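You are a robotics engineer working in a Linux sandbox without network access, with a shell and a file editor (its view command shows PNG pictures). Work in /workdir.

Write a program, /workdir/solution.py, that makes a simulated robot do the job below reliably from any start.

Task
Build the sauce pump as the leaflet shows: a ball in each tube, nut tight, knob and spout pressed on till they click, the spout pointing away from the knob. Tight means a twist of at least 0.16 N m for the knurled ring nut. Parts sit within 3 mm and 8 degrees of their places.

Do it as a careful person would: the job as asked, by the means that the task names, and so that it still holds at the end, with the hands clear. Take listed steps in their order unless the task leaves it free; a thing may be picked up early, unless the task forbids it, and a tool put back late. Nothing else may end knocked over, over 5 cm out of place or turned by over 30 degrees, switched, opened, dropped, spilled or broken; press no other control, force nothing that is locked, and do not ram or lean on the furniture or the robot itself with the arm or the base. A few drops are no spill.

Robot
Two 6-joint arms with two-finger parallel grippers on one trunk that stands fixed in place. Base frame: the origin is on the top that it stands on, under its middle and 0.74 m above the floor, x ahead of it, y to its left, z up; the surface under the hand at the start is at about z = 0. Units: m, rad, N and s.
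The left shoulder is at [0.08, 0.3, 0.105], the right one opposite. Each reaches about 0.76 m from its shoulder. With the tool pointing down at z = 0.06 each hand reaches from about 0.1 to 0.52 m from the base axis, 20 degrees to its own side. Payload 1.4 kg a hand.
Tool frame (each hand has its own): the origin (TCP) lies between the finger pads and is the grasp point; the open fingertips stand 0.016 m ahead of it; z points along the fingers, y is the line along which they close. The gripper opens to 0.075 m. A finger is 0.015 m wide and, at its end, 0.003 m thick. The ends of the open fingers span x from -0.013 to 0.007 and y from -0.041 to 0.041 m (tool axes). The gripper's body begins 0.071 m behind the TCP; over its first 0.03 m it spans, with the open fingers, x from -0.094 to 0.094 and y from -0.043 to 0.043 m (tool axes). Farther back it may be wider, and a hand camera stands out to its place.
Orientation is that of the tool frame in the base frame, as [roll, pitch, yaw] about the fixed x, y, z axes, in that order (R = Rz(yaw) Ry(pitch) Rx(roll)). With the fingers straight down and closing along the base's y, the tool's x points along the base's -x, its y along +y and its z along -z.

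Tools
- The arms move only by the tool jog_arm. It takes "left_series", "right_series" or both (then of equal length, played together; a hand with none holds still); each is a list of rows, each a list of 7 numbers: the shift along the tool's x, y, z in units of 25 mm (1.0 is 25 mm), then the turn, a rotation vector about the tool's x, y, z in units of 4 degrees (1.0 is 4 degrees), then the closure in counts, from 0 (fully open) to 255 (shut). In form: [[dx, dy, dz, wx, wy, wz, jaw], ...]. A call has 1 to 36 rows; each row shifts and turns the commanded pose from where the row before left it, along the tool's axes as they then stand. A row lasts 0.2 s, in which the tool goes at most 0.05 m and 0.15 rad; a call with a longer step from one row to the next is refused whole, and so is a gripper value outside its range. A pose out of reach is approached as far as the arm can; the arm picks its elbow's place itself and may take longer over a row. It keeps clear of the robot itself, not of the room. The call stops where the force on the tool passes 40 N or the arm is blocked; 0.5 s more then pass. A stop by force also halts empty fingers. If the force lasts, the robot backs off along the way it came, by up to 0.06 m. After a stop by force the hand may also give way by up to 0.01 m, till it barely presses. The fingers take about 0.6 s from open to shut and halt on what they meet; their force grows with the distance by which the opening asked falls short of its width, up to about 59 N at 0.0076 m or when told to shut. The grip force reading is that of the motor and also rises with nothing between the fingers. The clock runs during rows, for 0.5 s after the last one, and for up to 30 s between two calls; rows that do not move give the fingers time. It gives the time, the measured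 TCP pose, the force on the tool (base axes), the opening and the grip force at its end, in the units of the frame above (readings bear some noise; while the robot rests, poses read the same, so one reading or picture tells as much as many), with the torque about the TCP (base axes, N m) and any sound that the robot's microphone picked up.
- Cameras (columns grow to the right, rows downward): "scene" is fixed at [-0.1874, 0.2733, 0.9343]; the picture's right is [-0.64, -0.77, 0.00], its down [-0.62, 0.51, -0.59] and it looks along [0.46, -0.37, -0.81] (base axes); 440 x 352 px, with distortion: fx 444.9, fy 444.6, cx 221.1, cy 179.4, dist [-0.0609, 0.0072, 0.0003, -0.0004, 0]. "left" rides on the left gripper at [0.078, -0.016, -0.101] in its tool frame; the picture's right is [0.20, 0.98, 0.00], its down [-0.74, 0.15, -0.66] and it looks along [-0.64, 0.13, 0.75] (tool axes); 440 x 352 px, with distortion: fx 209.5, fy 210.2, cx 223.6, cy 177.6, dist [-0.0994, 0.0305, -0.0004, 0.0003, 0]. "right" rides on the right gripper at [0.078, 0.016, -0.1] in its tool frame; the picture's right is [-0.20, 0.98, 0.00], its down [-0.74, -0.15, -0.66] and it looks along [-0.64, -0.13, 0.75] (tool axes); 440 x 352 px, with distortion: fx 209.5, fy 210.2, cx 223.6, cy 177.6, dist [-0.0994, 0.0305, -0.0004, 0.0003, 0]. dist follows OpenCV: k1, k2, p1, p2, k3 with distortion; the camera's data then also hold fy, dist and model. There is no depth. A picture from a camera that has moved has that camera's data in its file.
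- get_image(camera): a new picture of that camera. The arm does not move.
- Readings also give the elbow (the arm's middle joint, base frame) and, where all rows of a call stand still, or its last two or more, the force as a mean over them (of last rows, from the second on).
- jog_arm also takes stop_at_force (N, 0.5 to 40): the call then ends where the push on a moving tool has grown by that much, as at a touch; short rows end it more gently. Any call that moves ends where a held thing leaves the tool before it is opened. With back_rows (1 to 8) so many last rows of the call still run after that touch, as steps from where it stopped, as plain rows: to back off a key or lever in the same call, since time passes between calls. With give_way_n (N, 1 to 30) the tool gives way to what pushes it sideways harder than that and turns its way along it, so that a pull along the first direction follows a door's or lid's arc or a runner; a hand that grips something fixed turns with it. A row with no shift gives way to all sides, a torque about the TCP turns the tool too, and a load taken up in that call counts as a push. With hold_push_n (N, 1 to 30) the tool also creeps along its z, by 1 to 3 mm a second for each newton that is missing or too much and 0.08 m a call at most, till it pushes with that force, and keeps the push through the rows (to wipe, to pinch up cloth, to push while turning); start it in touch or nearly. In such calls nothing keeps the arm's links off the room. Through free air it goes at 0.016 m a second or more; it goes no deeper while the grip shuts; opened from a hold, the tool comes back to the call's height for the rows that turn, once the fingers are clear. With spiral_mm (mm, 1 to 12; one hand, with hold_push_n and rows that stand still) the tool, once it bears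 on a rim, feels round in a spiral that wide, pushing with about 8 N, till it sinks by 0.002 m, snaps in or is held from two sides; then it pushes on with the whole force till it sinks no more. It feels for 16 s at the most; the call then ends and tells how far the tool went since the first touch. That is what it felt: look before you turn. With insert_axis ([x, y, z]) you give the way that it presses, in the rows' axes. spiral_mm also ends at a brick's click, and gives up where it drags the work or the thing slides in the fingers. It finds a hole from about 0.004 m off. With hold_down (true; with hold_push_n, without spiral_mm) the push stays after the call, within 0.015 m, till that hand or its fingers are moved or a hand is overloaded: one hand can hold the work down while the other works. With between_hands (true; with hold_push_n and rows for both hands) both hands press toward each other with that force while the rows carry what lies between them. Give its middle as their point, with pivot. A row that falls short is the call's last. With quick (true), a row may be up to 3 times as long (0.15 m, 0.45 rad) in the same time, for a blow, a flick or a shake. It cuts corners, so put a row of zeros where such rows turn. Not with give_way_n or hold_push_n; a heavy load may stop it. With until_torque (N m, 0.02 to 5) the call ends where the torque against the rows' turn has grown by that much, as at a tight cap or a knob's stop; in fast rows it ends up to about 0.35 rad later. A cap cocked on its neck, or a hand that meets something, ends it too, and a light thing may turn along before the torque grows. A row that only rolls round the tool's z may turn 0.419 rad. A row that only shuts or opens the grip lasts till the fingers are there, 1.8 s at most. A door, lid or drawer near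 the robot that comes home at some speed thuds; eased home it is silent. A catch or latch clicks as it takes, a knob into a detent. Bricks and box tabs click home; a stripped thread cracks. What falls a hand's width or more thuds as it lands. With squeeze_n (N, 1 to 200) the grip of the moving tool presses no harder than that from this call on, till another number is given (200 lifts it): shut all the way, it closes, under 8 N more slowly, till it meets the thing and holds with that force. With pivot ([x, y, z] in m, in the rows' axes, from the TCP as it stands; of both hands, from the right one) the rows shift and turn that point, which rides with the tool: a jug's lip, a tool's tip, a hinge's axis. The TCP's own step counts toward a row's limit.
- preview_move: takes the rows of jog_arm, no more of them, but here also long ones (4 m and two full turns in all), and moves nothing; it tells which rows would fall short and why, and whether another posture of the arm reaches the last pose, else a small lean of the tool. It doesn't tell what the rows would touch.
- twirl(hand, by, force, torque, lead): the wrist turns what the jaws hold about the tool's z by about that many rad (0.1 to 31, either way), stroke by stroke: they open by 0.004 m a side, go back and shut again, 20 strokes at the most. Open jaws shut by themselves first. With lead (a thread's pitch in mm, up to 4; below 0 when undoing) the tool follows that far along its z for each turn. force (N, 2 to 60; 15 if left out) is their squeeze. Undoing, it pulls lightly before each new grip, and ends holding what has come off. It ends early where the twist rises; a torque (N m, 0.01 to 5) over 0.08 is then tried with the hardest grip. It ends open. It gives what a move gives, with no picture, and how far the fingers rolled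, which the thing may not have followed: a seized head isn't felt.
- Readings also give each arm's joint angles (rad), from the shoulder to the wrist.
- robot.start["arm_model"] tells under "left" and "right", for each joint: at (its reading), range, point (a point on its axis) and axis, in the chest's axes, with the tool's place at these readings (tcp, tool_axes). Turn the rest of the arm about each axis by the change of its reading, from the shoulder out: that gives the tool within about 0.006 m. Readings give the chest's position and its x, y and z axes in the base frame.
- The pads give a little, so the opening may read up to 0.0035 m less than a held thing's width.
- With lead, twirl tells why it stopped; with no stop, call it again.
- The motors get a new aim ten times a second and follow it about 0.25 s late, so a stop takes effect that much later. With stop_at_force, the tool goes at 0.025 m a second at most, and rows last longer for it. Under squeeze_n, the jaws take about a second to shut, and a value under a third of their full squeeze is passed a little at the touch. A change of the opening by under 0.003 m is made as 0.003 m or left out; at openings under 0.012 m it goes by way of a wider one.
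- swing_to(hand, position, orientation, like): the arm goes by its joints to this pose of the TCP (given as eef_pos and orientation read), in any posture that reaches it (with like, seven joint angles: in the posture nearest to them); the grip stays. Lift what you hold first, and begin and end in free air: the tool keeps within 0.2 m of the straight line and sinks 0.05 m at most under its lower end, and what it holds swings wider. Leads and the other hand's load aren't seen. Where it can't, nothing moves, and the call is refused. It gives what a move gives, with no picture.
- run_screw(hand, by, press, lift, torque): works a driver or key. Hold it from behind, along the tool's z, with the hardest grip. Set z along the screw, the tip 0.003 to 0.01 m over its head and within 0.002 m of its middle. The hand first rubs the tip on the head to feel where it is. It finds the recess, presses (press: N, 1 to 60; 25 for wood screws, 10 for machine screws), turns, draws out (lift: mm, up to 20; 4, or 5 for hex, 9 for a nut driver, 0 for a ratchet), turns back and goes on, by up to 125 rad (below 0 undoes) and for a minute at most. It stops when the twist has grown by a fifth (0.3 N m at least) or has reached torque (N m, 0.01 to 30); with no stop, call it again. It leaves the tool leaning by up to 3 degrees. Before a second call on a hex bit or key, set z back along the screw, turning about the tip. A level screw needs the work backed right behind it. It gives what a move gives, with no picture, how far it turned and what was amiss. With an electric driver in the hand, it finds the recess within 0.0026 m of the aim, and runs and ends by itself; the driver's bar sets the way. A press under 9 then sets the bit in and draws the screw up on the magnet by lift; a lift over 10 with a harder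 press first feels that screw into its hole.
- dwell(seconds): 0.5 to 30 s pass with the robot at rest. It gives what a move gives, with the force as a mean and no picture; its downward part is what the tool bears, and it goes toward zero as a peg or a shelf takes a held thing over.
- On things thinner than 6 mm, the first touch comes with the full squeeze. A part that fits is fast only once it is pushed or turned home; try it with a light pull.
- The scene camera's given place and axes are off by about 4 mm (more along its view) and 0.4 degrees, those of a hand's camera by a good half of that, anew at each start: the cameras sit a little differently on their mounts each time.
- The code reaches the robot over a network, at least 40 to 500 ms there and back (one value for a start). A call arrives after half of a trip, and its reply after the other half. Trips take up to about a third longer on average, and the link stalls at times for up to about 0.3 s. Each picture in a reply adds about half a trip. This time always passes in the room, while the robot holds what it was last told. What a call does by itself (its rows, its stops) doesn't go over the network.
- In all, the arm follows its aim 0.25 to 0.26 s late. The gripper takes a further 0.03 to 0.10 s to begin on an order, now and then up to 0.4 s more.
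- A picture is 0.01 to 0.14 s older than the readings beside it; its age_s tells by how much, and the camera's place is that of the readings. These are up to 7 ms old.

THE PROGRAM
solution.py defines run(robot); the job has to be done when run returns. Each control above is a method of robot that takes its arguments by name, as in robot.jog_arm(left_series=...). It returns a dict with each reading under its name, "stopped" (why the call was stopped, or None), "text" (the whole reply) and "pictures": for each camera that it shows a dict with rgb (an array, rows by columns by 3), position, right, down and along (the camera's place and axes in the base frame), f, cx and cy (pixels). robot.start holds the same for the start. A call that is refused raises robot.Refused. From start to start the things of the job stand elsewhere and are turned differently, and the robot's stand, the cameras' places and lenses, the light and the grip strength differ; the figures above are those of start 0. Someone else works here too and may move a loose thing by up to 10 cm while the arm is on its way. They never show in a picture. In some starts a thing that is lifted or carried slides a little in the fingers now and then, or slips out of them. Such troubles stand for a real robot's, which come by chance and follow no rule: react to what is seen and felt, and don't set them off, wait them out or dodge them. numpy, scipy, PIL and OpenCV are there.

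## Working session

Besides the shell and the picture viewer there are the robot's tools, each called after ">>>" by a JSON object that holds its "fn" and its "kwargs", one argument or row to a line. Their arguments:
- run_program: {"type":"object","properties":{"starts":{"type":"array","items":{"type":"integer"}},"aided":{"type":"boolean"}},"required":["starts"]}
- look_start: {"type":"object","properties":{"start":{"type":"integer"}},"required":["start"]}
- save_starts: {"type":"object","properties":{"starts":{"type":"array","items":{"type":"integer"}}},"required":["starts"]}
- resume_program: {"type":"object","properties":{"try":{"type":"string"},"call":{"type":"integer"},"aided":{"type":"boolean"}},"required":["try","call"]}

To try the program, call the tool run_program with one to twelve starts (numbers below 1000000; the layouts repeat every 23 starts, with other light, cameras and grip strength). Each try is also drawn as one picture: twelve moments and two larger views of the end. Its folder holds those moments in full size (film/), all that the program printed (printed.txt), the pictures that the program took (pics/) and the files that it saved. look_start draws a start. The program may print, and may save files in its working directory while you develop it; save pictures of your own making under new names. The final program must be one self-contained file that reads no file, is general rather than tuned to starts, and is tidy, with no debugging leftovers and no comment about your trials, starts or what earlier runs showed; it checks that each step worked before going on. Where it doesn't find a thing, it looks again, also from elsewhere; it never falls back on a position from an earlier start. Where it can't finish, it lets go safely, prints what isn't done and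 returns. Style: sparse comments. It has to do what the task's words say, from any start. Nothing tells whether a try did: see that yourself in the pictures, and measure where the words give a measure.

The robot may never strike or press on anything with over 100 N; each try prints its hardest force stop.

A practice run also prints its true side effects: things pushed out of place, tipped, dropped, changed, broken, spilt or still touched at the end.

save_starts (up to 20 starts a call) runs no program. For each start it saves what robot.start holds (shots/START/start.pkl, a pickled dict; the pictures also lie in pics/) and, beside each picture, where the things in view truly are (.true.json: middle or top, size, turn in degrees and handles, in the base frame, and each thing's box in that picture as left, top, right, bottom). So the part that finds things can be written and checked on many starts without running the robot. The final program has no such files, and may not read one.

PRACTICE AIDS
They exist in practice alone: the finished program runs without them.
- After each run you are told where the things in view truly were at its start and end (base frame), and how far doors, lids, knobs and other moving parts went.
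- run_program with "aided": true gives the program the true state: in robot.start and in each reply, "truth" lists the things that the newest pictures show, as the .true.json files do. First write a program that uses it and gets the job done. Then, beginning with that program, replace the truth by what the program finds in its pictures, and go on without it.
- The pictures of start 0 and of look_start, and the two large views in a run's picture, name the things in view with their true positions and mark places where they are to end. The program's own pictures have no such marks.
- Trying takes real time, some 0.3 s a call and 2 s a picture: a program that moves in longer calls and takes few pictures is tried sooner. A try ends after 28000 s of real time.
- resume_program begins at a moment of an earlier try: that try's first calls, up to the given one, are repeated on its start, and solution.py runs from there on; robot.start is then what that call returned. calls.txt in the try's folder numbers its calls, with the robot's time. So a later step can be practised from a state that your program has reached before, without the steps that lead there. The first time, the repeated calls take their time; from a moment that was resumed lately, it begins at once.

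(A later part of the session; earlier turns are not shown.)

View /workdir/runs/038_start312/film.png

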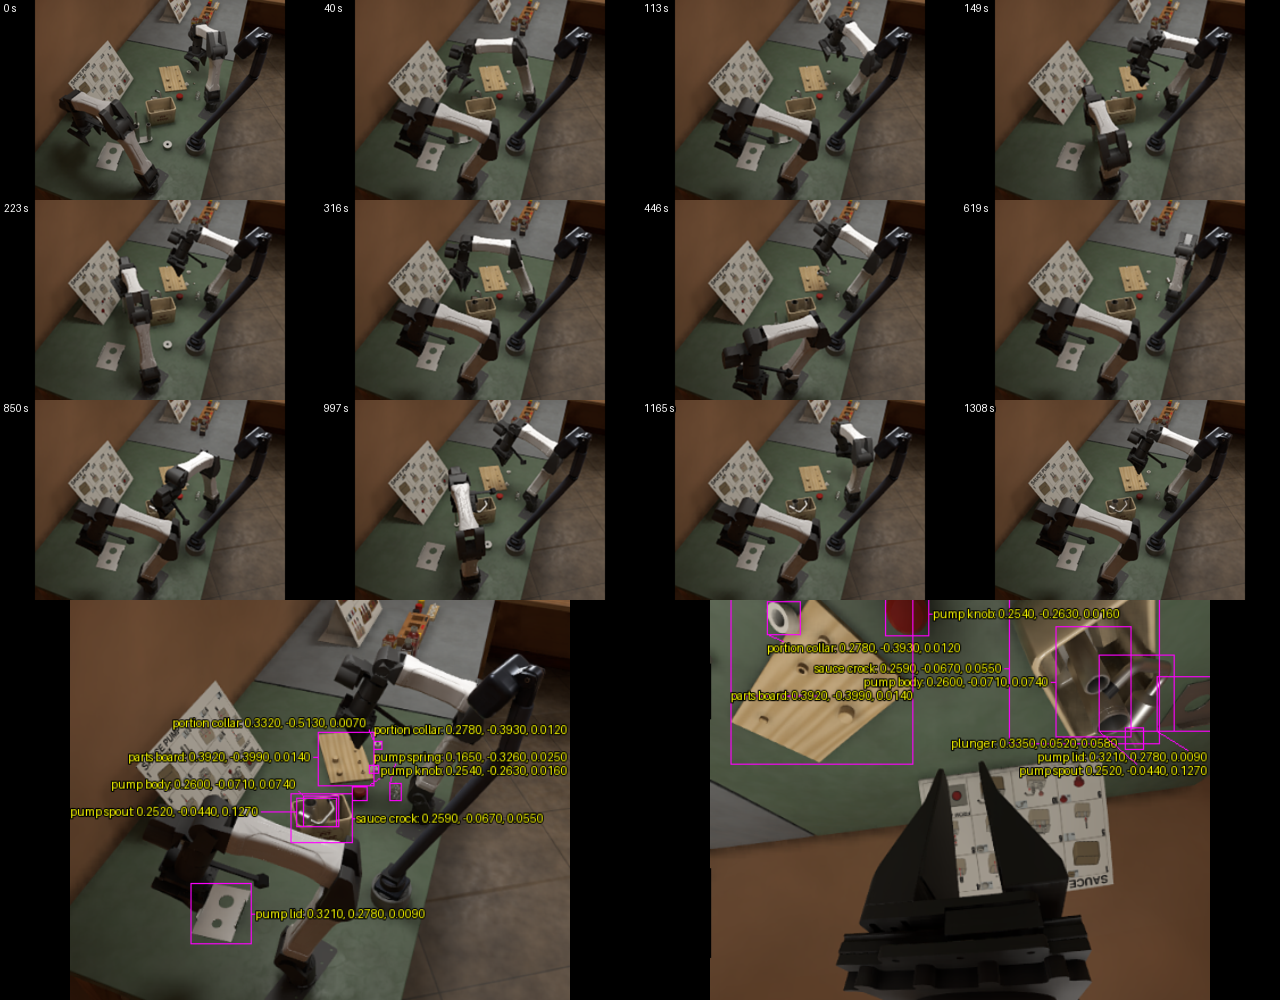

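View /workdir/runs/038_start315/film.png

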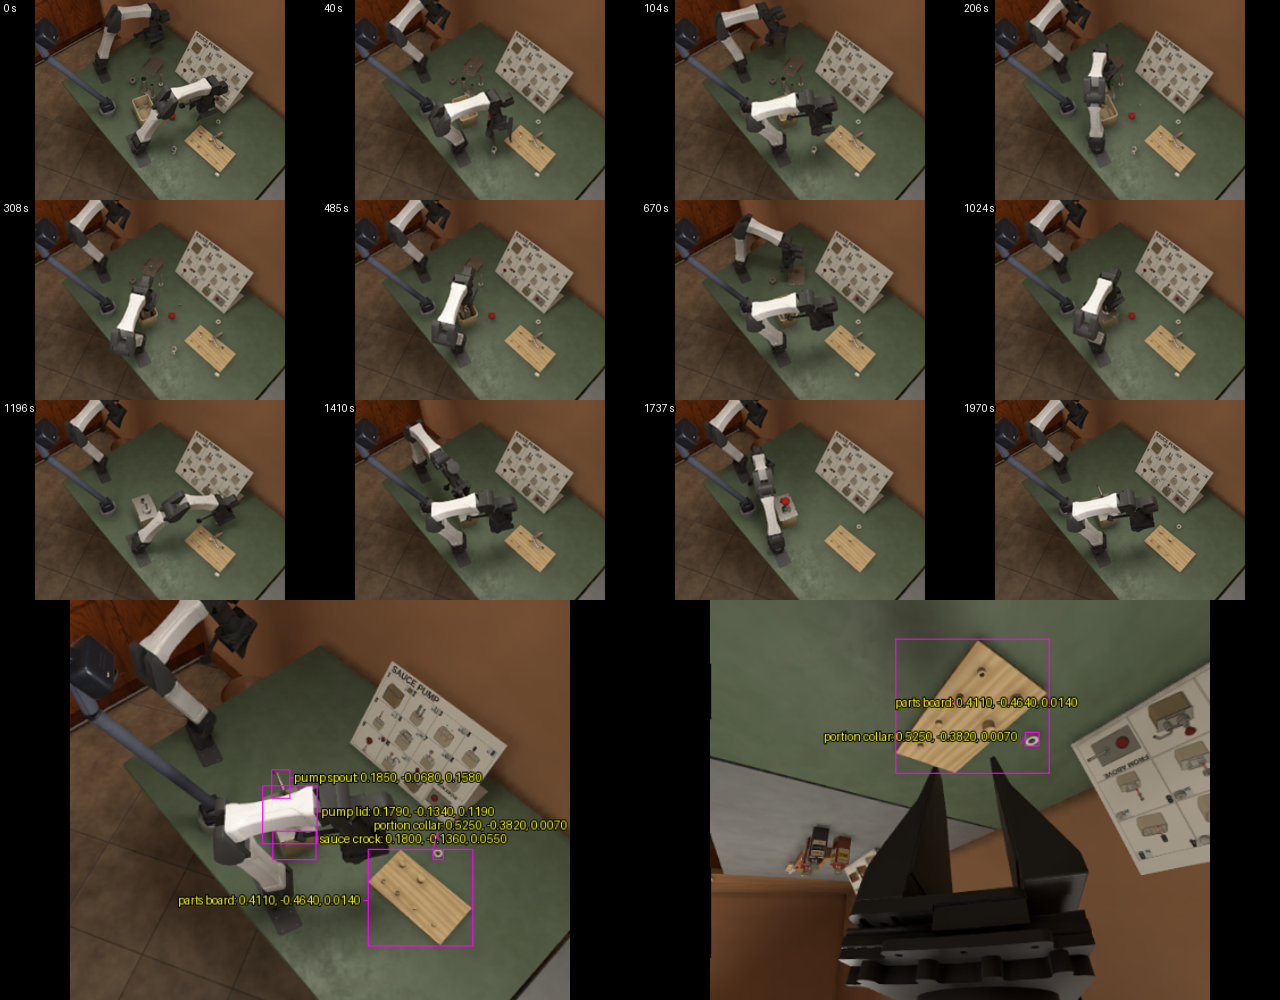

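```bash
cd /workdir && ls src dev | head -120 && wc -l src/* && cat build.sh mk.sh && cat dev/lg.sh
```

```text
dev:
_m.py
_r.py
_t.py
ba.py
ba2.py
ba7.pkl
ba7b.pkl
bl.py
bl2.py
boxcal.py
cal_cache.py
cand_037.py
core.py
crops.py
e1.py
e2.py
ed.py
em.py
em2.py
em7.pkl
fake.py
fallback_029.py
fg.py
fing.py
fing2.py
fr.py
fr2.py
geo.py
gl.py
h1.py
h2.py
h3.py
hx.py
hx2.py
ie.py
kin.py
lag.pkl
lagscan.py
lead.py
lg.sh
log.py
mass.py
ms.py
mv.py
nutlog.py
nutraw.py
ov.py
p_dith.py
p_exp.py
p_fric.py
p_grip.py
p_main.py
p_press.py
p_self.py
p_survey.py
p_trunk.py
pe.py
pl.py
pl2.py
poses7.pkl
pro.py
py
rp.py
rv.py
s1.py
s2.py
s3.py
s4.py
s5.py
s6.py
s7.py
sc.py
self2.py
self_ev.pkl
self_ev.py
sh.py
shapes0.py
sl.py
sp.py
sp2.pkl
sp2.py
spb.py
spf.py
t1.py
t2.py
tk.py
tr.py
trace.py
util.py
x_knob.py
x_nut.py

src:
10_geometry.py
20_shapes.py
30_parts.py
40_arm.py
50_view.py
60_belief.py
70_room.py
80_find.py
85_hands.py
90_job.py
   119 src/10_geometry.py
   101 src/20_shapes.py
   137 src/30_parts.py
   272 src/40_arm.py
   270 src/50_view.py
   209 src/60_belief.py
   164 src/70_room.py
   415 src/80_find.py
   531 src/85_hands.py
   390 src/90_job.py
  2608 total
#!/bin/bash
# build.sh [dev files...]: concatenates src into solution.py (and dev/core.py for offline use)
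cd /workdir; cat src/*.py > dev/core.py; cat dev/core.py "$@" > solution.py
#!/bin/bash
# mk.sh [run-folder step]: dev build, optionally resuming from a saved state
cd /workdir; if [ -n "$1" ]; then echo "RESUME=('/workdir/runs/$1/state$2.pkl',$2)" > dev/_r.py; grep "STEP $2 " runs/$1/dev.txt; else echo "RESUME=None" > dev/_r.py; fi
./build.sh dev/log.py dev/trace.py dev/_r.py ${MAIN:-dev/p_main.py}
#!/bin/bash
# lg.sh run [from-pattern] [width]
awk -v p="${2:-STEP 1}" '$0~p{f=1} f' /workdir/runs/$1/dev.txt | sed -E 's/ +/ /g; s/ = None//; s/\[ /[/g; s/ \]/]/g' | cut -d' ' -f2,5- | cut -c1-${3:-150}
```

```bash
cd /workdir && cat src/90_job.py
```

```text
# ---------------------------------------------------------------- the job

ANY_WAY = about(2, all_round(24))
# Where the parts' feet come to rest, above that of the body.
PLUNGER_SEAT, LID_SEAT = 0.082, CROCK_TOP - CROCK_FLOOR
NUT_START, NUT_SEAT, COLLAR_SEAT, KNOB_SEAT, SPOUT_SEAT = 0.123, 0.114, 0.138, 0.186, 0.113
ROD_TOP = PLUNGER_SEAT + 0.115


class Job(Hands):
    def one(self, kind):
        return self.all_of(kind)[0]

    def loose(self, kind):
        """The one of a kind that is in a hand, or else any that is not built in yet."""
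        return max((t for t in self.all_of(kind) if t not in self.built), key=lambda t: t.hand is not None)

    def recover(self, failures):
        """Gets the hands out of whatever they are in, and finds what is missing."""
        for arm in self.arms:
            thing = arm.held
            lost = thing is not None and not self.has_hold(arm)
            if lost:
                place = thing.where()[:3, 3]
                thing.hand = arm.held = None
                self.reset(thing, shift(*place[:2], -1), resting(0))
            if arm.usable:
                with contextlib.suppress(Trouble):
                    arm.retrace()
            if lost:
                arm.jaw = 0.0
                self.look(arm)
                thing.missed_in = self.views[-1]
        for thing in sorted(self.things, key=lambda t: (t.kind is not CROCK) + RANDOM.random()):
            if thing.missed_in:
                with contextlib.suppress(Trouble if thing.kind is BOARD else ()):
                    self.refind(thing)
                thing.missed_in = None
        for arm in self.arms:
            if arm.held is not None and failures:
                self.park(arm)
                self.check_hold(arm)
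                if failures % 3 == 0:
                    self.put_down(arm)

    def refind(self, thing):
        since = thing.missed_in
        with contextlib.suppress(Trouble):
            if thing.T[2, 3] > -0.5 and self.look_over(thing, thing.T):
                return thing.blind_spots.append(since.T[:3, 3])
        riders, before = self.built[1:] if thing.kind is CROCK else [], thing.T
        self.things = [t for t in self.things if t not in riders]
        try:
            self.locate(thing, since, (thing.T[:3, 3], 0.13))
        finally:
            self.things += riders
        if thing.kind is CROCK:
            thing.T = thing.T @ about(2, np.pi * (before[:3, 0] @ thing.T[:3, 0] < 0))
            for rider in riders:
                self.reset(rider, thing.T @ inv(before) @ rider.T, resting(0.003, 0.03 * (not rider.kind.lathed)))

    def fit_in(self, thing, seat, spare):
        arm, index = self.bring(thing, seat)
        self.release(arm, thing.hold.width + spare)
        self.withdraw(arm)
        self.unsettle()
        return arm, index

    def build_in(self, thing, seat, drop=0.001, spare=0.012):
        """Puts a thing into its seat, where it is to sink by drop once it is let go, and sees that it has."""
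        arm, index = self.fit_in(thing, seat, spare)
        turn, votes, seen_at = 0.05 * (not thing.kind.lathed), [], None

        def assume_seated():
            self.reset(thing, over(seat.poses()[index], -drop), [0.0015, 0.0015, 0.001, 0.01, 0.01, turn])

        while len(votes) < 4 and -2 < sum(votes) < 1:
            assume_seated()
            self.built.append(thing)
            try:
                there = self.look_over(thing, thing.T) if votes else self.sight(arm, thing)
            finally:
                self.built.remove(thing)
            middle = put(thing.T, thing.kind.shape.middle)
            there = self.refit(self.views[-1], [thing], [0.002, 0.002, 0.006, 0.08, 0.08, 3 * turn], middle) or there
            off = gap(over(seat.poses()[index], -drop), thing.T)
            if there is None or off[2] < -0.005:
                votes.append(0)
            elif there and off[2] < 0.006 and size(off[:2]) < 0.007 and lean(thing.T) < 0.1:
                votes.append(1)
            else:
                votes.append(-1)
                seen_at = thing.T if there else seen_at
        if votes[-1] < 1:
            assume_seated()
        if sum(votes) < 0:
            if seen_at is None:
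                thing.missed_in = self.views[-1]
            else:
                self.reset(thing, seen_at, np.repeat([0.002, 0.03], 3))
            raise Trouble(f"the {thing.kind.name} is not in its place")
        self.built.append(thing)
        self.unsettle()

    def on_body(self, x, z, entry, turns=ANY_WAY, **options):
        """A seat at x and z of the body, whose fit begins at the height entry."""
        return Seat(self.one(BODY), shift(x, 0, z) @ turns, entry - z, **options)

    def nut_seat(self):
        z = NUT_START + 0.004
        return self.on_body(BIG_TUBE, z, ROD_TOP - 0.014, clear=ROD_TOP - z, guide=self.one(PLUNGER))

    def spout_seat(self):
        turns = np.radians(np.arange(-130, 131, 10))
        return self.on_body(SMALL_TUBE, SPOUT_SEAT + 0.001, TUBE_TOP, about(2, turns), cost=0.3 * abs(turns))

    def prospect(self, T):
        """What the two hardest parts would cost to put on, if the body stood at T."""
        real, total = self.things, 0.0
        parts = [(self.one(NUT), self.nut_seat, PLUNGER, PLUNGER_SEAT), (self.one(SPOUT), self.spout_seat, KNOB, KNOB_SEAT)]
        self.things = [t for t in real if t.kind in (CROCK, BOARD, LEAFLET)] + [Thing(BODY, T)]
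        try:
            for thing, seat, kind, z in parts:
                self.things.append(Thing(kind, T @ shift(BIG_TUBE, 0, z)))
                grasps = Grasps.lying(thing.kind, self.rests_for(thing)[0], lambda P: 0 * P[..., 2])
                costs = [self.best_place(arm, thing, seat(), grasps, grasps.cost)[0] for arm in self.arms if arm.usable]
                total += min(costs + [20])
        finally:
            self.things = real
        return total

    def body(self):
        crock = self.one(CROCK)
        self.built[:] = [crock]
        T = shift(z=CROCK_FLOOR) @ about(2, np.array([0, np.pi]))
        costs = 1.5 * np.array([self.prospect(crock.T @ each) for each in T])
        self.build_in(self.one(BODY), Seat(crock, T, 0.025, LID_SEAT, costs - costs.min(), tolerance=0.0012), 0)

    def peer(self, x):
        """Looks straight down into the tube at x of the body. Returns the view, unless something is in the way."""
        mouth, options = put(self.one(BODY).T, np.array([x, 0, TUBE_TOP])), []
        for arm in (each for each in self.arms if each.usable):
            cameras = self.outlooks(arm, mouth[None], 0.15, 0.2, 20000)[1]
            cameras[:, :3, 3] = mouth + np.outer(RANDOM.uniform(0.12, 0.2, len(cameras)), UP)
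            uv = arm.first_view.lens(put(inv(cameras), mouth))
            cameras = cameras[(abs(uv - [220, 85]) < [150, 50]).all(1)]
            q = arm.solve(cameras @ inv(arm.eye()))
            q = q[leeway(q) > 0.05]
            q = q[np.argsort(size((q - arm.q) * SWEEP) + RANDOM.uniform(0, 0.05, len(q)))]
            i = self.first_clear(arm, q, 0.015)
            if i is not None:
                options.append((size((q[i] - arm.q) * SWEEP) + arm.parked, arm, q[i]))
        if options:
            _, arm, q = min(options, key=lambda option: option[0])
            self.park(self.other(arm))
            self.travel(arm, q, settle=True)
            self.sight(arm, self.one(BODY))
            view, eye = self.views[-1], put(inv(self.one(BODY).T), self.views[-1].T[:3, 3])
            if size(eye[:2] - [x, 0]) < 0.008 and view.sees(view.project(mouth + circle(0.012, 0))).all():
                return view

    def tube_holds(self, kind, x):
        """The floor of a tube is far brighter than its wall, till a ball or the spring's coils hide it."""
        big, verdicts = x == BIG_TUBE, []
        for _ in range(4):
            with contextlib.suppress(Trouble):
                view = self.peer(x)
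                if view is None:
                    continue

                def brightness(radii, heights, percentile=50):
                    P = np.vstack([circle(r, z, x * 1000) for r, z in grid(radii, heights)]) / 1000
                    return np.percentile(pick(view.rgb, view.project(put(self.one(BODY).T, P))).mean(1), percentile)

                floor = brightness([1, 2.5, 4], [16]) if kind is BALL else brightness([11, 12], [70, 80], 75)
                verdicts.append(floor / brightness([14.8 if big else 7.8], [90, 100, 110]) < (4.0 if big else 2.5))
                if verdicts[-1] or len(verdicts) == 2:
                    break
        return any(verdicts) or not verdicts

    def drop_in(self, kind, x, z):
        thing = self.loose(kind)
        self.fit_in(thing, self.on_body(x, z, TUBE_TOP, tolerance=0.0013), 0.008)
        self.reset(thing, over(thing.T, -1), resting(0))
        if not self.tube_holds(kind, x):
            thing.missed_in = self.views[-1]
            raise Trouble(f"the {kind.name} is not in its tube")
        self.things.remove(thing)

    def first_ball(self):
        self.drop_in(BALL, BIG_TUBE, TUBE_TOP)

    def second_ball(self):
        self.drop_in(BALL, SMALL_TUBE, TUBE_TOP)

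    def spring(self):
        self.drop_in(SPRING, BIG_TUBE, TUBE_TOP - 0.025)

    def plunger(self):
        self.build_in(self.one(PLUNGER), self.on_body(BIG_TUBE, PLUNGER_SEAT + 0.006, TUBE_TOP), 0.006)

    def draw_near(self, lid):
        arm, W = self.way_to_drag(lid)
        G = inv(lid.T) @ W
        self.come_over(arm, lid, W[0] @ shift(z=-0.025), 0.0)
        arm.drive(arm.line(lid.T @ G[0], 0.006))
        down = np.pad(np.ones(len(G) + 4), 5, "linear_ramp")
        path = arm.solve(over(lid.T @ np.pad(G, ((7, 7), (0, 0), (0, 0)), "edge"), -HOOK * down))
        arm.drive(path, arm.effort(path, -np.outer(8 * down, UP), 0.016 * UP))
        lid.T = shift(*(W[-1] - W[0])[:3, 3]) @ lid.T
        self.withdraw(arm)
        self.look(arm)
        self.locate(lid, self.views[-1], (lid.T[:3, 3], 0.13))

    def lid(self):
        lid = self.one(LID)
        for _ in range(4):
            if lid.hand is None and size(abs(lid.T[:2, 3]) - [0.06, 0.3]) > 0.52 and self.lid_cost(lid, lid.T) > 7:
                self.draw_near(lid)
        self.build_in(lid, self.on_body(0, LID_SEAT + 0.001, TUBE_TOP, np.eye(4)[None], clear=ROD_TOP - LID_SEAT))

    def nut(self):
        self.build_in(self.one(NUT), self.nut_seat(), 0.004)

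    def tighten(self):
        nut, body = self.one(NUT), self.one(BODY)

        def stand():
            return shift(*put(body.T, np.array([BIG_TUBE, 0, TUBE_TOP]))[:2], nut.T[2, 3])

        for span in (90, 45):
            arm, _, G = self.round_grip(nut, stand(), -np.radians(span))
            if arm:
                break
        else:
            raise Trouble("no hand can turn the nut")
        self.come_over(arm, nut, stand() @ G[0] @ shift(z=-0.025), 0.068)
        firm = 0
        for _ in range(1800 // span):
            self.touch_up(arm, nut, lambda: stand() @ G[0], 0.0015)
            try:
                arm.set_jaw(0, 30)
                if abs(arm.width - 0.046) > 0.004:
                    raise Trouble("the fingers missed the nut")
                tight, done = self.stroke(arm, arm.solve(stand() @ G), 0.3 * firm)
            finally:
                arm.trail = []
                arm.set_jaw(0.068)
                self.unsettle()
                self.loosen([nut], [0, 0, 0.001, 0, 0, 0])
            firm = firm + 1 if tight else 0
            if firm == 2:
                break
            arm.drive(arm.solve(stand() @ G[done::-2]))
        self.withdraw(arm)
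        self.sight(arm, nut)
        if firm < 2 or nut.T[2, 3] - body.T[2, 3] > (NUT_START + NUT_SEAT) / 2:
            raise Trouble("the nut does not come down tight")

    def collar(self):
        z = COLLAR_SEAT + 0.013 * sum(t.kind is COLLAR for t in self.built)
        self.build_in(self.loose(COLLAR), self.on_body(BIG_TUBE, z + 0.003, ROD_TOP, guide=self.one(PLUNGER)), 0.003, 0.01)

    def hush(self):
        for arm in self.arms:
            arm.heard = ""

    def knob(self):
        self.hush()
        self.build_in(self.one(KNOB), self.on_body(BIG_TUBE, KNOB_SEAT + 0.001, ROD_TOP, guide=self.one(PLUNGER)))

    def spout(self):
        self.hush()
        self.build_in(self.one(SPOUT), self.spout_seat(), spare=0.01)

    def inspect(self, thing):
        """Sees from above which way a thing points that may have swung round on its post."""
        for turn in (0.2, 0.2, 0.3, 0.6):
            self.loosen([thing], [0, 0, 0.001, 0, 0, turn])
            if not (self.look_over(thing, thing.T) or self.observe(self.views[-1], [thing], 5).get(thing)):
                thing.T = max(thing.T @ about(2, all_round(120)), key=lambda T: self.agreement(thing, T, self.views[-1:]))
            elif self.P[(self.slots[thing][5],) * 2] < 0.03 ** 2:
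                return
        raise Trouble(f"the {thing.kind.name} is not to be seen in its place")

    def swing(self, thing, angle):
        """Pushes the spout's pipe round by about this angle, or by as much of it as a hand can."""

        def stand():
            return shift(*thing.T[:3, 3]) @ about(2, yaw(thing.T))

        for part in (1, 0.5, 0.25):
            arm, G = self.round_push(thing, stand(), part * angle)
            if arm:
                break
        else:
            raise Trouble(f"no hand can swing the {thing.kind.name} round")
        self.come_over(arm, thing, stand() @ G[0] @ shift(z=-0.025), 0.0)
        self.touch_up(arm, thing, lambda: stand() @ G[0], 0.002)
        arm.drive(arm.solve(stand() @ G[1:]), shake=1.0)
        thing.T = thing.T @ about(2, part * angle)
        self.withdraw(arm)
        self.unsettle()

    def push_home(self, thing):
        """Turns a thing that sits loosely on its post to the way the body points, if it has a way, and presses it on."""
        has_way = not thing.kind.lathed

        def lack():
            return has_way * float(yaw(inv(thing.where()) @ self.one(BODY).T))

        def stand():
            return shift(*thing.T[:3, 3]) @ about(2, has_way * yaw(thing.T))

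        for _ in range(8):
            if has_way:
                self.inspect(thing)
            if self.clicked():
                if abs(lack()) > np.radians(8):
                    raise Spoilt(f"the {thing.kind.name} has clicked on askew")
                return
            arm, hold, G = self.round_grip(thing, stand(), lack()) if abs(lack()) < 0.4 else (None, None, None)
            if arm is None and abs(lack()) < 0.05:
                raise Trouble(f"no hand can grip the {thing.kind.name} in its place")
            if arm is None:
                self.swing(thing, lack())
                continue
            self.come_over(arm, thing, stand() @ G[0] @ shift(z=-0.025), hold.width + 0.02)
            self.touch_up(arm, thing, lambda: stand() @ G[0], 0.0015)
            try:
                self.grip(arm, thing, inv(thing.T) @ stand() @ G[0], hold)
                for _ in range(3):
                    if abs(lack()) > 0.025:
                        self.swivel(arm, lack())
                        self.unsettle()
                        self.look(arm)
                        self.follow_pump()
                if abs(lack()) < 0.06:
                    self.press(arm)
            finally:
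                self.release(arm, hold.width + 0.02)
                self.withdraw(arm)
                self.unsettle()
        raise Trouble(f"the {thing.kind.name} does not click on as it should")

    def clear_hands(self):
        for arm in self.arms:
            if arm.held is not None:
                self.put_down(arm)
            self.park(arm)

    def steps(self):
        return [("finding the parts", self.survey), ("body in the crock", self.body),
                ("ball in the big tube", self.first_ball), ("ball in the small tube", self.second_ball),
                ("spring", self.spring), ("plunger", self.plunger), ("lid", self.lid), ("nut on", self.nut),
                ("nut tight", self.tighten), ("first collar", self.collar), ("second collar", self.collar),
                ("knob on", self.knob), ("knob clicked", lambda: self.push_home(self.one(KNOB))),
                ("spout on", self.spout), ("spout turned and clicked", lambda: self.push_home(self.one(SPOUT))),
                ("hands clear", self.clear_hands)]

    def attempt(self, step, times=12):
        """Tries a step till it works, shunning postures that have failed. Returns what went wrong if it never does."""
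        for arm in self.arms:
            arm.mishaps, arm.aim_known = [], False
        for failures in range(times):
            self.intent = None
            try:
                self.recover(failures)
                return step()
            except Spoilt as error:
                return error
            except Exception as error:
                trouble = error
                if self.intent:
                    self.intent[0].mishaps.append(self.intent[1])
        return trouble


def run(robot):
    job = Job(robot)
    steps = job.steps()
    for k, (_, step) in enumerate(steps):
        trouble = job.attempt(step)
        if trouble:
            print(f"Stopped: {trouble}. Not done: {', '.join(name for name, _ in steps[k:-1]) or 'hands clear'}.")
            for thing in job.things:
                thing.missed_in = None
            job.attempt(job.clear_hands, 3)
            return
    print("The pump is built.")
```

```bash
cd /workdir && sed -n 1,290p src/85_hands.py
```

```text
# ---------------------------------------------------------------- handling things

TIPS = np.array([[0.006, 0, 0.016], [-0.009, 0, 0.016], [-0.02, 0, 0]])
FLANKS = np.array([[-0.096, 0, -0.054], [0.097, 0, -0.09]])  # the ends of the fingers' webs, and the camera
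HOVER, HOOK = 0.05, 0.012
HOPS = np.array([(0, 0), (0, 0), (2.2, 0), (-2.2, 0), (0, 2), (0, -2), (4.2, 0), (-4.2, 0)]) / 1000
WIGGLES = [(0.0015, 0, 0, 2), (0.0025, 0, 0.1, 3), (0.001, 0.07, 0, 4), (0.003, 0.1, 0.1, 4)]  # radius, tilt, twist, push
TIGHT = 0.42  # N m at the wrist; well over what is asked, since the reading is rough


class Seat:
    """Where a part is to go: poses in the frame of a base thing, each with a cost.

    It comes down from `clear` above them and meets a close fit at `entry`, round the top of `guide` if there is one.
    """

    def __init__(self, base, T, entry, clear=None, cost=0.0, guide=None, tolerance=0.0008):
        self.tolerance, self.aside = tolerance, np.zeros(2)
        self.base, self.T, self.entry, self.clear, self.guide = base, T, entry, clear or entry, guide
        self.cost = cost + np.zeros(len(T))

    def poses(self):
        return self.T if self.base is None else self.base.T @ self.T


class Grasps:
    """Ways to grip a kind: the tool's poses in its frame, the holds and the costs."""

    def __init__(self, T, holds, cost):
        self.T, self.holds, self.cost = T, holds, cost
        self.widths, self.weak = np.array([hold.width for hold in holds]), np.array([hold.weak for hold in holds], bool)

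    @classmethod
    def lying(cls, kind, T, ground):
        """The grasps of a thing at T; ground gives the height of what is under given points."""
        rows = []
        for hold in kind.holds:
            frame = T @ hold.frame
            level = np.arctan2(-frame[2, 1], -frame[2, 0]) if abs(frame[2, 2]) < 0.97 and not hold.flat else 0.0
            a = grid(level + all_round(2 if hold.flat else 24), np.radians(np.arange(-150, 151, 5 if hold.flat else 7.5)))
            G = about(2, a[:, 0]) @ about(1, np.pi + a[:, 1]) @ shift(hold.aside)
            W = frame @ G
            down = np.maximum(-W[:, 2, 2], 0.1)
            tips = put(W, np.vstack([TIPS + [0, y * (hold.width / 2 + 0.003), 0] for y in (-1, 1)]))
            depth = np.maximum((ground(tips).max(1) + 0.001 - put(W, TIPS)[..., 2].min(1)) / down, hold.deepest)
            depth = np.maximum(depth, (-hold.below - put(G, TIPS)[..., 2].min(1)) / np.maximum(-G[:, 2, 2], 0.3))
            swing = (np.cross(put(T, kind.shape.middle) - frame[:3, 3], UP) * W[:, :3, 1]).sum(1)
            cost = hold.cost + 1.5 * (1 - down) + 4 * abs(W[:, 2, 1]) + 150 * kind.mass * abs(swing) + (depth / 0.012) ** 4
            flanks = put(W @ shift(z=-depth), FLANKS)[..., 2].min(1) - 0.045 * abs(W[:, 2, 1])
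            good = (down > 0.45) & (abs(W[:, 2, 1]) < 0.55) & (depth < 0.0135) & (flanks > 0.004)
            rows.append(((hold.frame @ G @ shift(z=-depth))[good], np.full(good.sum(), hold), cost[good]))
        return cls(*(np.concatenate(part) for part in zip(*rows)))


def strain(arm, poses, least=0.05):
    """A cost for the arm's taking all of these poses of the tool, and its joint readings at them."""
    q = np.array([arm.solve(T, exact=False) for T in poses])
    room, fold = leeway(q).min(0), (q[0, ..., 4] - np.pi / 2) ** 2
    cost = 0.06 / np.maximum(room, 0.01) + 0.5 * (fold + fold ** 2) + 0.4 * q[0, ..., 1].clip(0) ** 2
    cost = cost + 3 * np.maximum(poses[0][..., 2, :3] @ arm.mount[:3, 2] + 0.4, 0)  # a level view tells little
    for mishap in arm.mishaps:
        cost = cost + 1.5 * np.exp(-(size(q[1] - mishap) / 0.5) ** 2)
    return np.where(room > least, cost, np.inf), q


def over(T, height):
    return shift(z=height) @ T


class Planner(Scout):
    """Chooses the arm, the grasp and the place."""

    def pick_costs(self, arm, thing, T, grasps, check=True):
        """The cost of each grasp of the thing if it lay at T, and the opening that it leaves room for."""
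        W = T[..., None, :, :] @ grasps.T
        cost, q = strain(arm, [W, W @ shift(z=-HOVER), over(W, 0.03)])
        cost, opening = cost + grasps.cost, np.zeros(cost.shape)
        if check:
            clearance, best = self.obstacles(arm, {thing: T}, parked=True), np.full(len(cost), np.inf)
            for spare, risk in ((0.02, 0), (0.012, 0.7), (0.007, 2)):
                i = np.flatnonzero(np.isfinite(cost) & (best > 0.3 + risk))
                if len(i):
                    exact, wide = arm.solve(W[i]), grasps.widths[i] + spare
                    room = np.minimum(clearance(exact, wide, tips=0.008), clearance((exact + q[1, i]) / 2, wide, tips=0.008))
                    tight = np.where(room > -0.001, 0.01 / np.maximum(room + 0.002, 0.001) - 0.85 + risk, np.inf)
                    opening[i], best[i] = np.where(tight < best[i], wide, opening[i]), np.minimum(best[i], tight)
            cost = cost + best
        return cost, opening

    def seat_costs(self, arm, thing, seat, grasps, least=0.06):
        """The cost of each pose of a seat with each grasp, and a function that adds to it for want of room."""
        W = seat.poses()[:, None] @ grasps.T
        cost, q = strain(arm, [W, over(W, seat.clear + 0.012)], least)
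        cost = cost + seat.cost[:, None] + 1.5 * (1 + W[..., 2, 2]) + np.where(grasps.weak & (seat.base is not None), np.inf, 0)
        clearance = self.obstacles(arm, {thing: None}, parked=True)

        def checked(m, g):
            room = clearance(arm.solve(over(W[m, g], 0.003)), grasps.widths[g] + 0.008, tips=0.008)
            room = np.minimum(room, clearance(q[1, m, g], grasps.widths[g]))
            return np.where(room > 0, cost[m, g] + 0.002 / np.maximum(room, 0.001), np.inf)

        return cost, checked

    def best_place(self, arm, thing, seat, grasps, extra, least=0.06):
        """The cheapest pair of a seat's pose and a grasp that leaves the hand clear: cost and both indices."""
        cost, checked = self.seat_costs(arm, thing, seat, grasps, least)
        total, best = cost + extra, (np.inf, 0, 0)
        order = np.argsort(total.ravel())[:min(np.isfinite(total).sum(), 1500)]
        for first in range(0, len(order), 60):
            m, g = np.unravel_index(order[first:first + 60], total.shape)
            if total[m[0], g[0]] > best[0] - 0.1:
                break
            value = checked(m, g) + extra[g]
            best = min(best, (value.min(), m[value.argmin()], g[value.argmin()]))
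        return best

    def rests_for(self, thing):
        """The rests in which a thing can be set down: the one that it had, and else standing."""
        kind, T = thing.kind, thing.T if thing.hand is None else thing.lay
        if not kind.lathed:
            T = kind.rests[(kind.rests[:, 2, :3] @ T[2, :3]).argmax()]
        rests = [T] if kind is SPOUT else [np.eye(4)] + [T] * bool(T[2, 2] < 0.6)
        return [shift(*-put(T, kind.shape.middle)[:2], -put(T, kind.corners)[:, 2].min()) @ T for T in rests]

    def spare_places(self, thing, T):
        """Free places on the table for a thing in the rest T."""
        spots = RANDOM.uniform([0.16, -0.55, 0], [0.64, 0.45, 0], (1500, 3))
        M = pose(spots) @ about(2, RANDOM.uniform(0, 2 * np.pi, len(spots))) @ T
        taken = cKDTree(np.vstack([put(t.where(), t.kind.points)[:, :2] for t in self.things if t is not thing]
                                  + [circle(0.1, 0, x, y)[:, :2] for x, y in ((0, 0), (0.06, 0.3), (0.06, -0.3))]))
        P = put(M, thing.kind.corners)
        room = taken.query(P[..., :2], distance_upper_bound=0.07)[0].clip(0, 0.07).min(1)
        room = np.minimum(room, taken.query(spots[:, :2])[0] - 0.7 * size(P - spots[:, None])[..., :2].min(1))
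        good = np.flatnonzero((room > 0.02) & self.on_table(P).all(1) & (self.before_wall(spots) > 0.22))[:150]
        return Seat(None, M[good], 0, 0.02, 0.03 / room[good], tolerance=0.002)

    def seating(self, arm, thing, seat, grasps):
        """For each grasp, about the least that it costs to take the thing into its seat."""
        cost, checked = self.seat_costs(arm, thing, seat, grasps)
        least = np.full(len(grasps.T), np.inf)
        for m in np.argsort(cost, 0)[:8]:
            g = np.flatnonzero(cost[m, np.arange(len(m))] < least - 0.5)
            if len(g):
                least[g] = np.minimum(least[g], checked(m[g], g))
        return least

    def plan(self, thing, seat, bearable):
        """The next leg of the way into the seat: arm, grasp, hold, opening, seat and the index of its pose.

        A change of grip on the table is weighed only where the direct way costs more than is bearable.
        """
        arms = [arm for arm in self.arms if arm.usable]
        if thing.hand is None:
            grasps, least = Grasps.lying(thing.kind, thing.T, self.ground), 0.06
            if not len(grasps.T):
                self.lose(thing)
                raise Trouble(f"the {thing.kind.name} cannot lie as it seems to")
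            picks = {arm: self.pick_costs(arm, thing, thing.T, grasps) for arm in arms}
        else:
            grasps, least = Grasps(inv(thing.T)[None], [thing.hold], 0), 0.015
            picks = {thing.hand: (np.zeros(1), np.zeros(1))}

        def leg(to):
            places = [(*self.best_place(arm, thing, to, grasps, cost, least), arm) for arm, (cost, _) in picks.items()]
            cost, m, g, arm = min(places, key=lambda place: place[0])
            return cost, arm, grasps.T[g], grasps.holds[g], picks[arm][1][g], to, m

        options = [leg(seat)]
        for rest in self.rests_for(thing) if options[0][0] > bearable else []:
            spare, again = self.spare_places(thing, rest), Grasps.lying(thing.kind, rest, lambda P: 0 * P[..., 2])
            ends, own, tried = {arm: self.seating(arm, thing, seat, again) for arm in arms}, spare.cost + 0.5, set()

            def onward(T, check):
                costs = [self.pick_costs(arm, thing, T, again, check)[0] + end for arm, end in ends.items()]
                return np.min(costs, (0, -1), initial=40)

            spare.cost = own + onward(spare.T, False)
            for _ in range(6):
                option = leg(spare)
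                if option[-1] in tried or not np.isfinite(option[0]):
                    break
                tried.add(option[-1])
                spare.cost[option[-1]] = own[option[-1]] + onward(spare.T[option[-1]], True) - 0.5
            options.append(leg(spare))
        best = min(options, key=lambda option: option[0])
        if not np.isfinite(best[0]):
            thing.missed_in = self.views[-1] if thing.hand is None else None
            raise Trouble(f"no hand can take the {thing.kind.name} to its place")
        return best[1:]

    def best_way(self, thing, W, cost, opening):
        """The best of the ways W for a hand to come to a thing and move it: its cost, the arm and its index."""
        best = np.inf, None, None
        for arm in (each for each in self.arms if each.usable):
            with_it, without = (self.obstacles(arm, moved, parked=True) for moved in ({}, {thing: None}))
            effort, q = strain(arm, [W, W @ shift(z=-0.025)])
            total = np.where((abs(np.diff(q[0], axis=1)) < 0.5).all((1, 2)), effort.mean(1) + cost, np.inf)
            i = np.argsort(total)[:min(np.isfinite(total).sum(), 400)]
            if len(i):
                near = np.minimum(*(with_it(arm.solve(T), opening) for T in (W[i, 0], W[i, 0] @ shift(z=-0.025))))
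                for k, room in list(zip(i[near > 0.002], near[near > 0.002]))[:60]:
                    room = min(room, without(arm.solve(W[k]), opening).min())
                    if room > 0.002 and total[k] + 0.008 / room < best[0]:
                        best = total[k] + 0.008 / room, arm, k
        return best

    def round_grip(self, thing, stand, angle):
        """The best arm, hold and tool's poses in the frame stand, to grip an upright thing and turn it by this angle."""
        options = []
        for hold in thing.kind.turning:
            a = grid(all_round(2 if hold.flat else 48), np.radians(np.arange(-60, 61, 6)),
                     np.radians(np.arange(-24, 25, 8) if hold.flat else [0]))
            leans = about(0, a[:, 2]) @ about(2, a[:, 0]) @ about(1, np.pi + a[:, 1])
            G = hold.frame @ leans @ shift(hold.aside, 0, -hold.deepest)
            pads = np.vstack([(FINGER_BALLS[:, :3] + [0, hold.width / 2, 0]) * [1, y, 1] for y in (-1, 1)])
            free = (cKDTree(thing.kind.points).query(put(G, pads))[0] - np.tile(FINGER_BALLS[:, 3], 2)).min(1) > -0.0008
            G = about(2, np.linspace(0, angle, int(abs(angle) / 0.13) + 1)) @ G[free, None]
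            cost, arm, k = self.best_way(thing, stand @ G, abs(a[free]) @ [0, 3, 5] + hold.cost, hold.width + 0.02)
            options += [(cost, arm, hold, G[k])] if arm else []
        return min(options, key=lambda option: option[0], default=(0, None, None, None))[1:]

    def round_push(self, thing, stand, angle):
        """The best arm and tool's poses in the frame stand, to swing the spout's pipe round with the shut fingers."""
        a = grid(all_round(12), np.radians([15, 30, 45]), all_round(12), [0, 0.6])
        turns = np.linspace(-0.5 * np.sign(angle), angle - 0.25 * np.sign(angle), int(abs(angle) / 0.08) + 5)
        tips = pose(put(about(2, turns), np.array([0.05, 0, 0.056])))
        leans = about(2, a[:, :1] + a[:, 3:] * turns) @ (about(1, np.pi + a[:, 1]) @ about(2, a[:, 2]))[:, None]
        G = tips @ leans @ shift(z=-0.016)
        _, arm, k = self.best_way(thing, stand @ G, 3 * a[:, 1], 0.0)
        return arm, G[k]

    def lid_cost(self, lid, T):
        """How hard the lid would be to grip if it lay at T."""
        grasps = Grasps.lying(lid.kind, T, self.ground)
        cost = min(self.pick_costs(arm, lid, T, grasps)[0].min(initial=10) for arm in self.arms if arm.usable)
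        return cost + 20 * max(size(abs(T[:2, 3]) - [0.06, 0.3]) - 0.55, 0)

    def way_to_drag(self, lid):
        """The best arm and tool's poses, just above the lid, to hook the shut fingertips into a hole and drag it."""
        a = grid(LID_HOLES, [-0.3, 0.3], [-0.3, -0.15, 0, 0.15, 0.3], np.radians(np.arange(27, 58, 5)), all_round(12))
        holes = put(lid.T, a[:, :1] * [1, 0, 0]) - [0.003, 0, 0]
        headings = about(2, np.arctan2(holes[:, 1] - a[:, 1], holes[:, 0] - 0.06) + a[:, 2])
        leans = headings @ about(1, np.pi - a[:, 3]) @ about(2, a[:, 4])
        lowest = put(leans, TIPS)[np.arange(len(a)), put(leans, TIPS)[..., 2].argmin(1)]
        starts = pose(holes - lowest + HOOK * UP) @ leans
        taken = cKDTree(np.vstack([put(t.T, t.kind.points)[:, :2] for t in self.things if t is not lid]))
        crock, options = self.all_of(CROCK)[0].T[:3, 3], []
        for move in np.vstack([circle(far, 0)[::2] for far in (0.04, 0.07, 0.1)]):
            steps = pose(np.linspace(0, 1, 15)[:, None] * move)
            end = steps[-1] @ lid.T
            if move[0] < 0 and taken.query(put(steps[7::7] @ lid.T, lid.kind.hull)[..., :2])[0].min() > 0.015:
                options.append((self.lid_cost(lid, end) - 15 * min(abs(end[1, 3] - crock[1]), 0.2), move, steps))
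        for _, move, steps in sorted(options, key=lambda option: option[0]):
            W = steps @ starts[:, None]
            _, arm, k = self.best_way(lid, W, 2 * a[:, 3] - 20 * (holes - lid.T[:3, 3]) @ unit(move), 0.0)
            if arm:
                return arm, W[k]
        raise Trouble("the lid is out of reach")


class Hands(Planner):
    """Picks things up and puts them into their seats."""

    def __init__(self, robot):
        super().__init__(robot)
        self.intent = None  # the arm and the posture that the latest move to some work was meant for

    def sight(self, arm, thing):
        """Makes sure that a thing is where it is thought to be, give or take a little."""
        there, view, turns = self.look(arm, thing), self.views[-1], thing.kind is not BALL
        if thing.hand is not None:
            spans = [0.004, 0, 0.004, 0.03 * turns, 0.15 * turns, 0.05 * turns]
            there = self.refit(view, [thing], spans, thing.contact, 0.13, 0.011) or there
            return there is False and turns and self.find_swung(view, thing) or there
        return thing in self.built and self.follow_pump() or there

    def find_swung(self, view, thing):
        """Finds a held thing again that has swung far round between the pads."""
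        before, pads = thing.T, shift(*thing.contact)
        for angle in (0.3, -0.3, 0.55, -0.55, 0.8, -0.8, 1.05, -1.05):
            thing.T = pads @ about(1, angle) @ inv(pads) @ before
            if self.refit(view, [thing], [0.005, 0, 0.005, 0.1, 0.15, 0.1], thing.contact, 0.2, 0.015):
                return True
        thing.T = before
        return False

    def follow_pump(self):
        """Tells whether the newest view shows that the crock has been pushed, and keeps up with it."""
        pushed = self.refit(self.views[-1], self.pump(), [0.007, 0.007, 0, 0, 0, 0.12], margin=0.05)
        if pushed:
```

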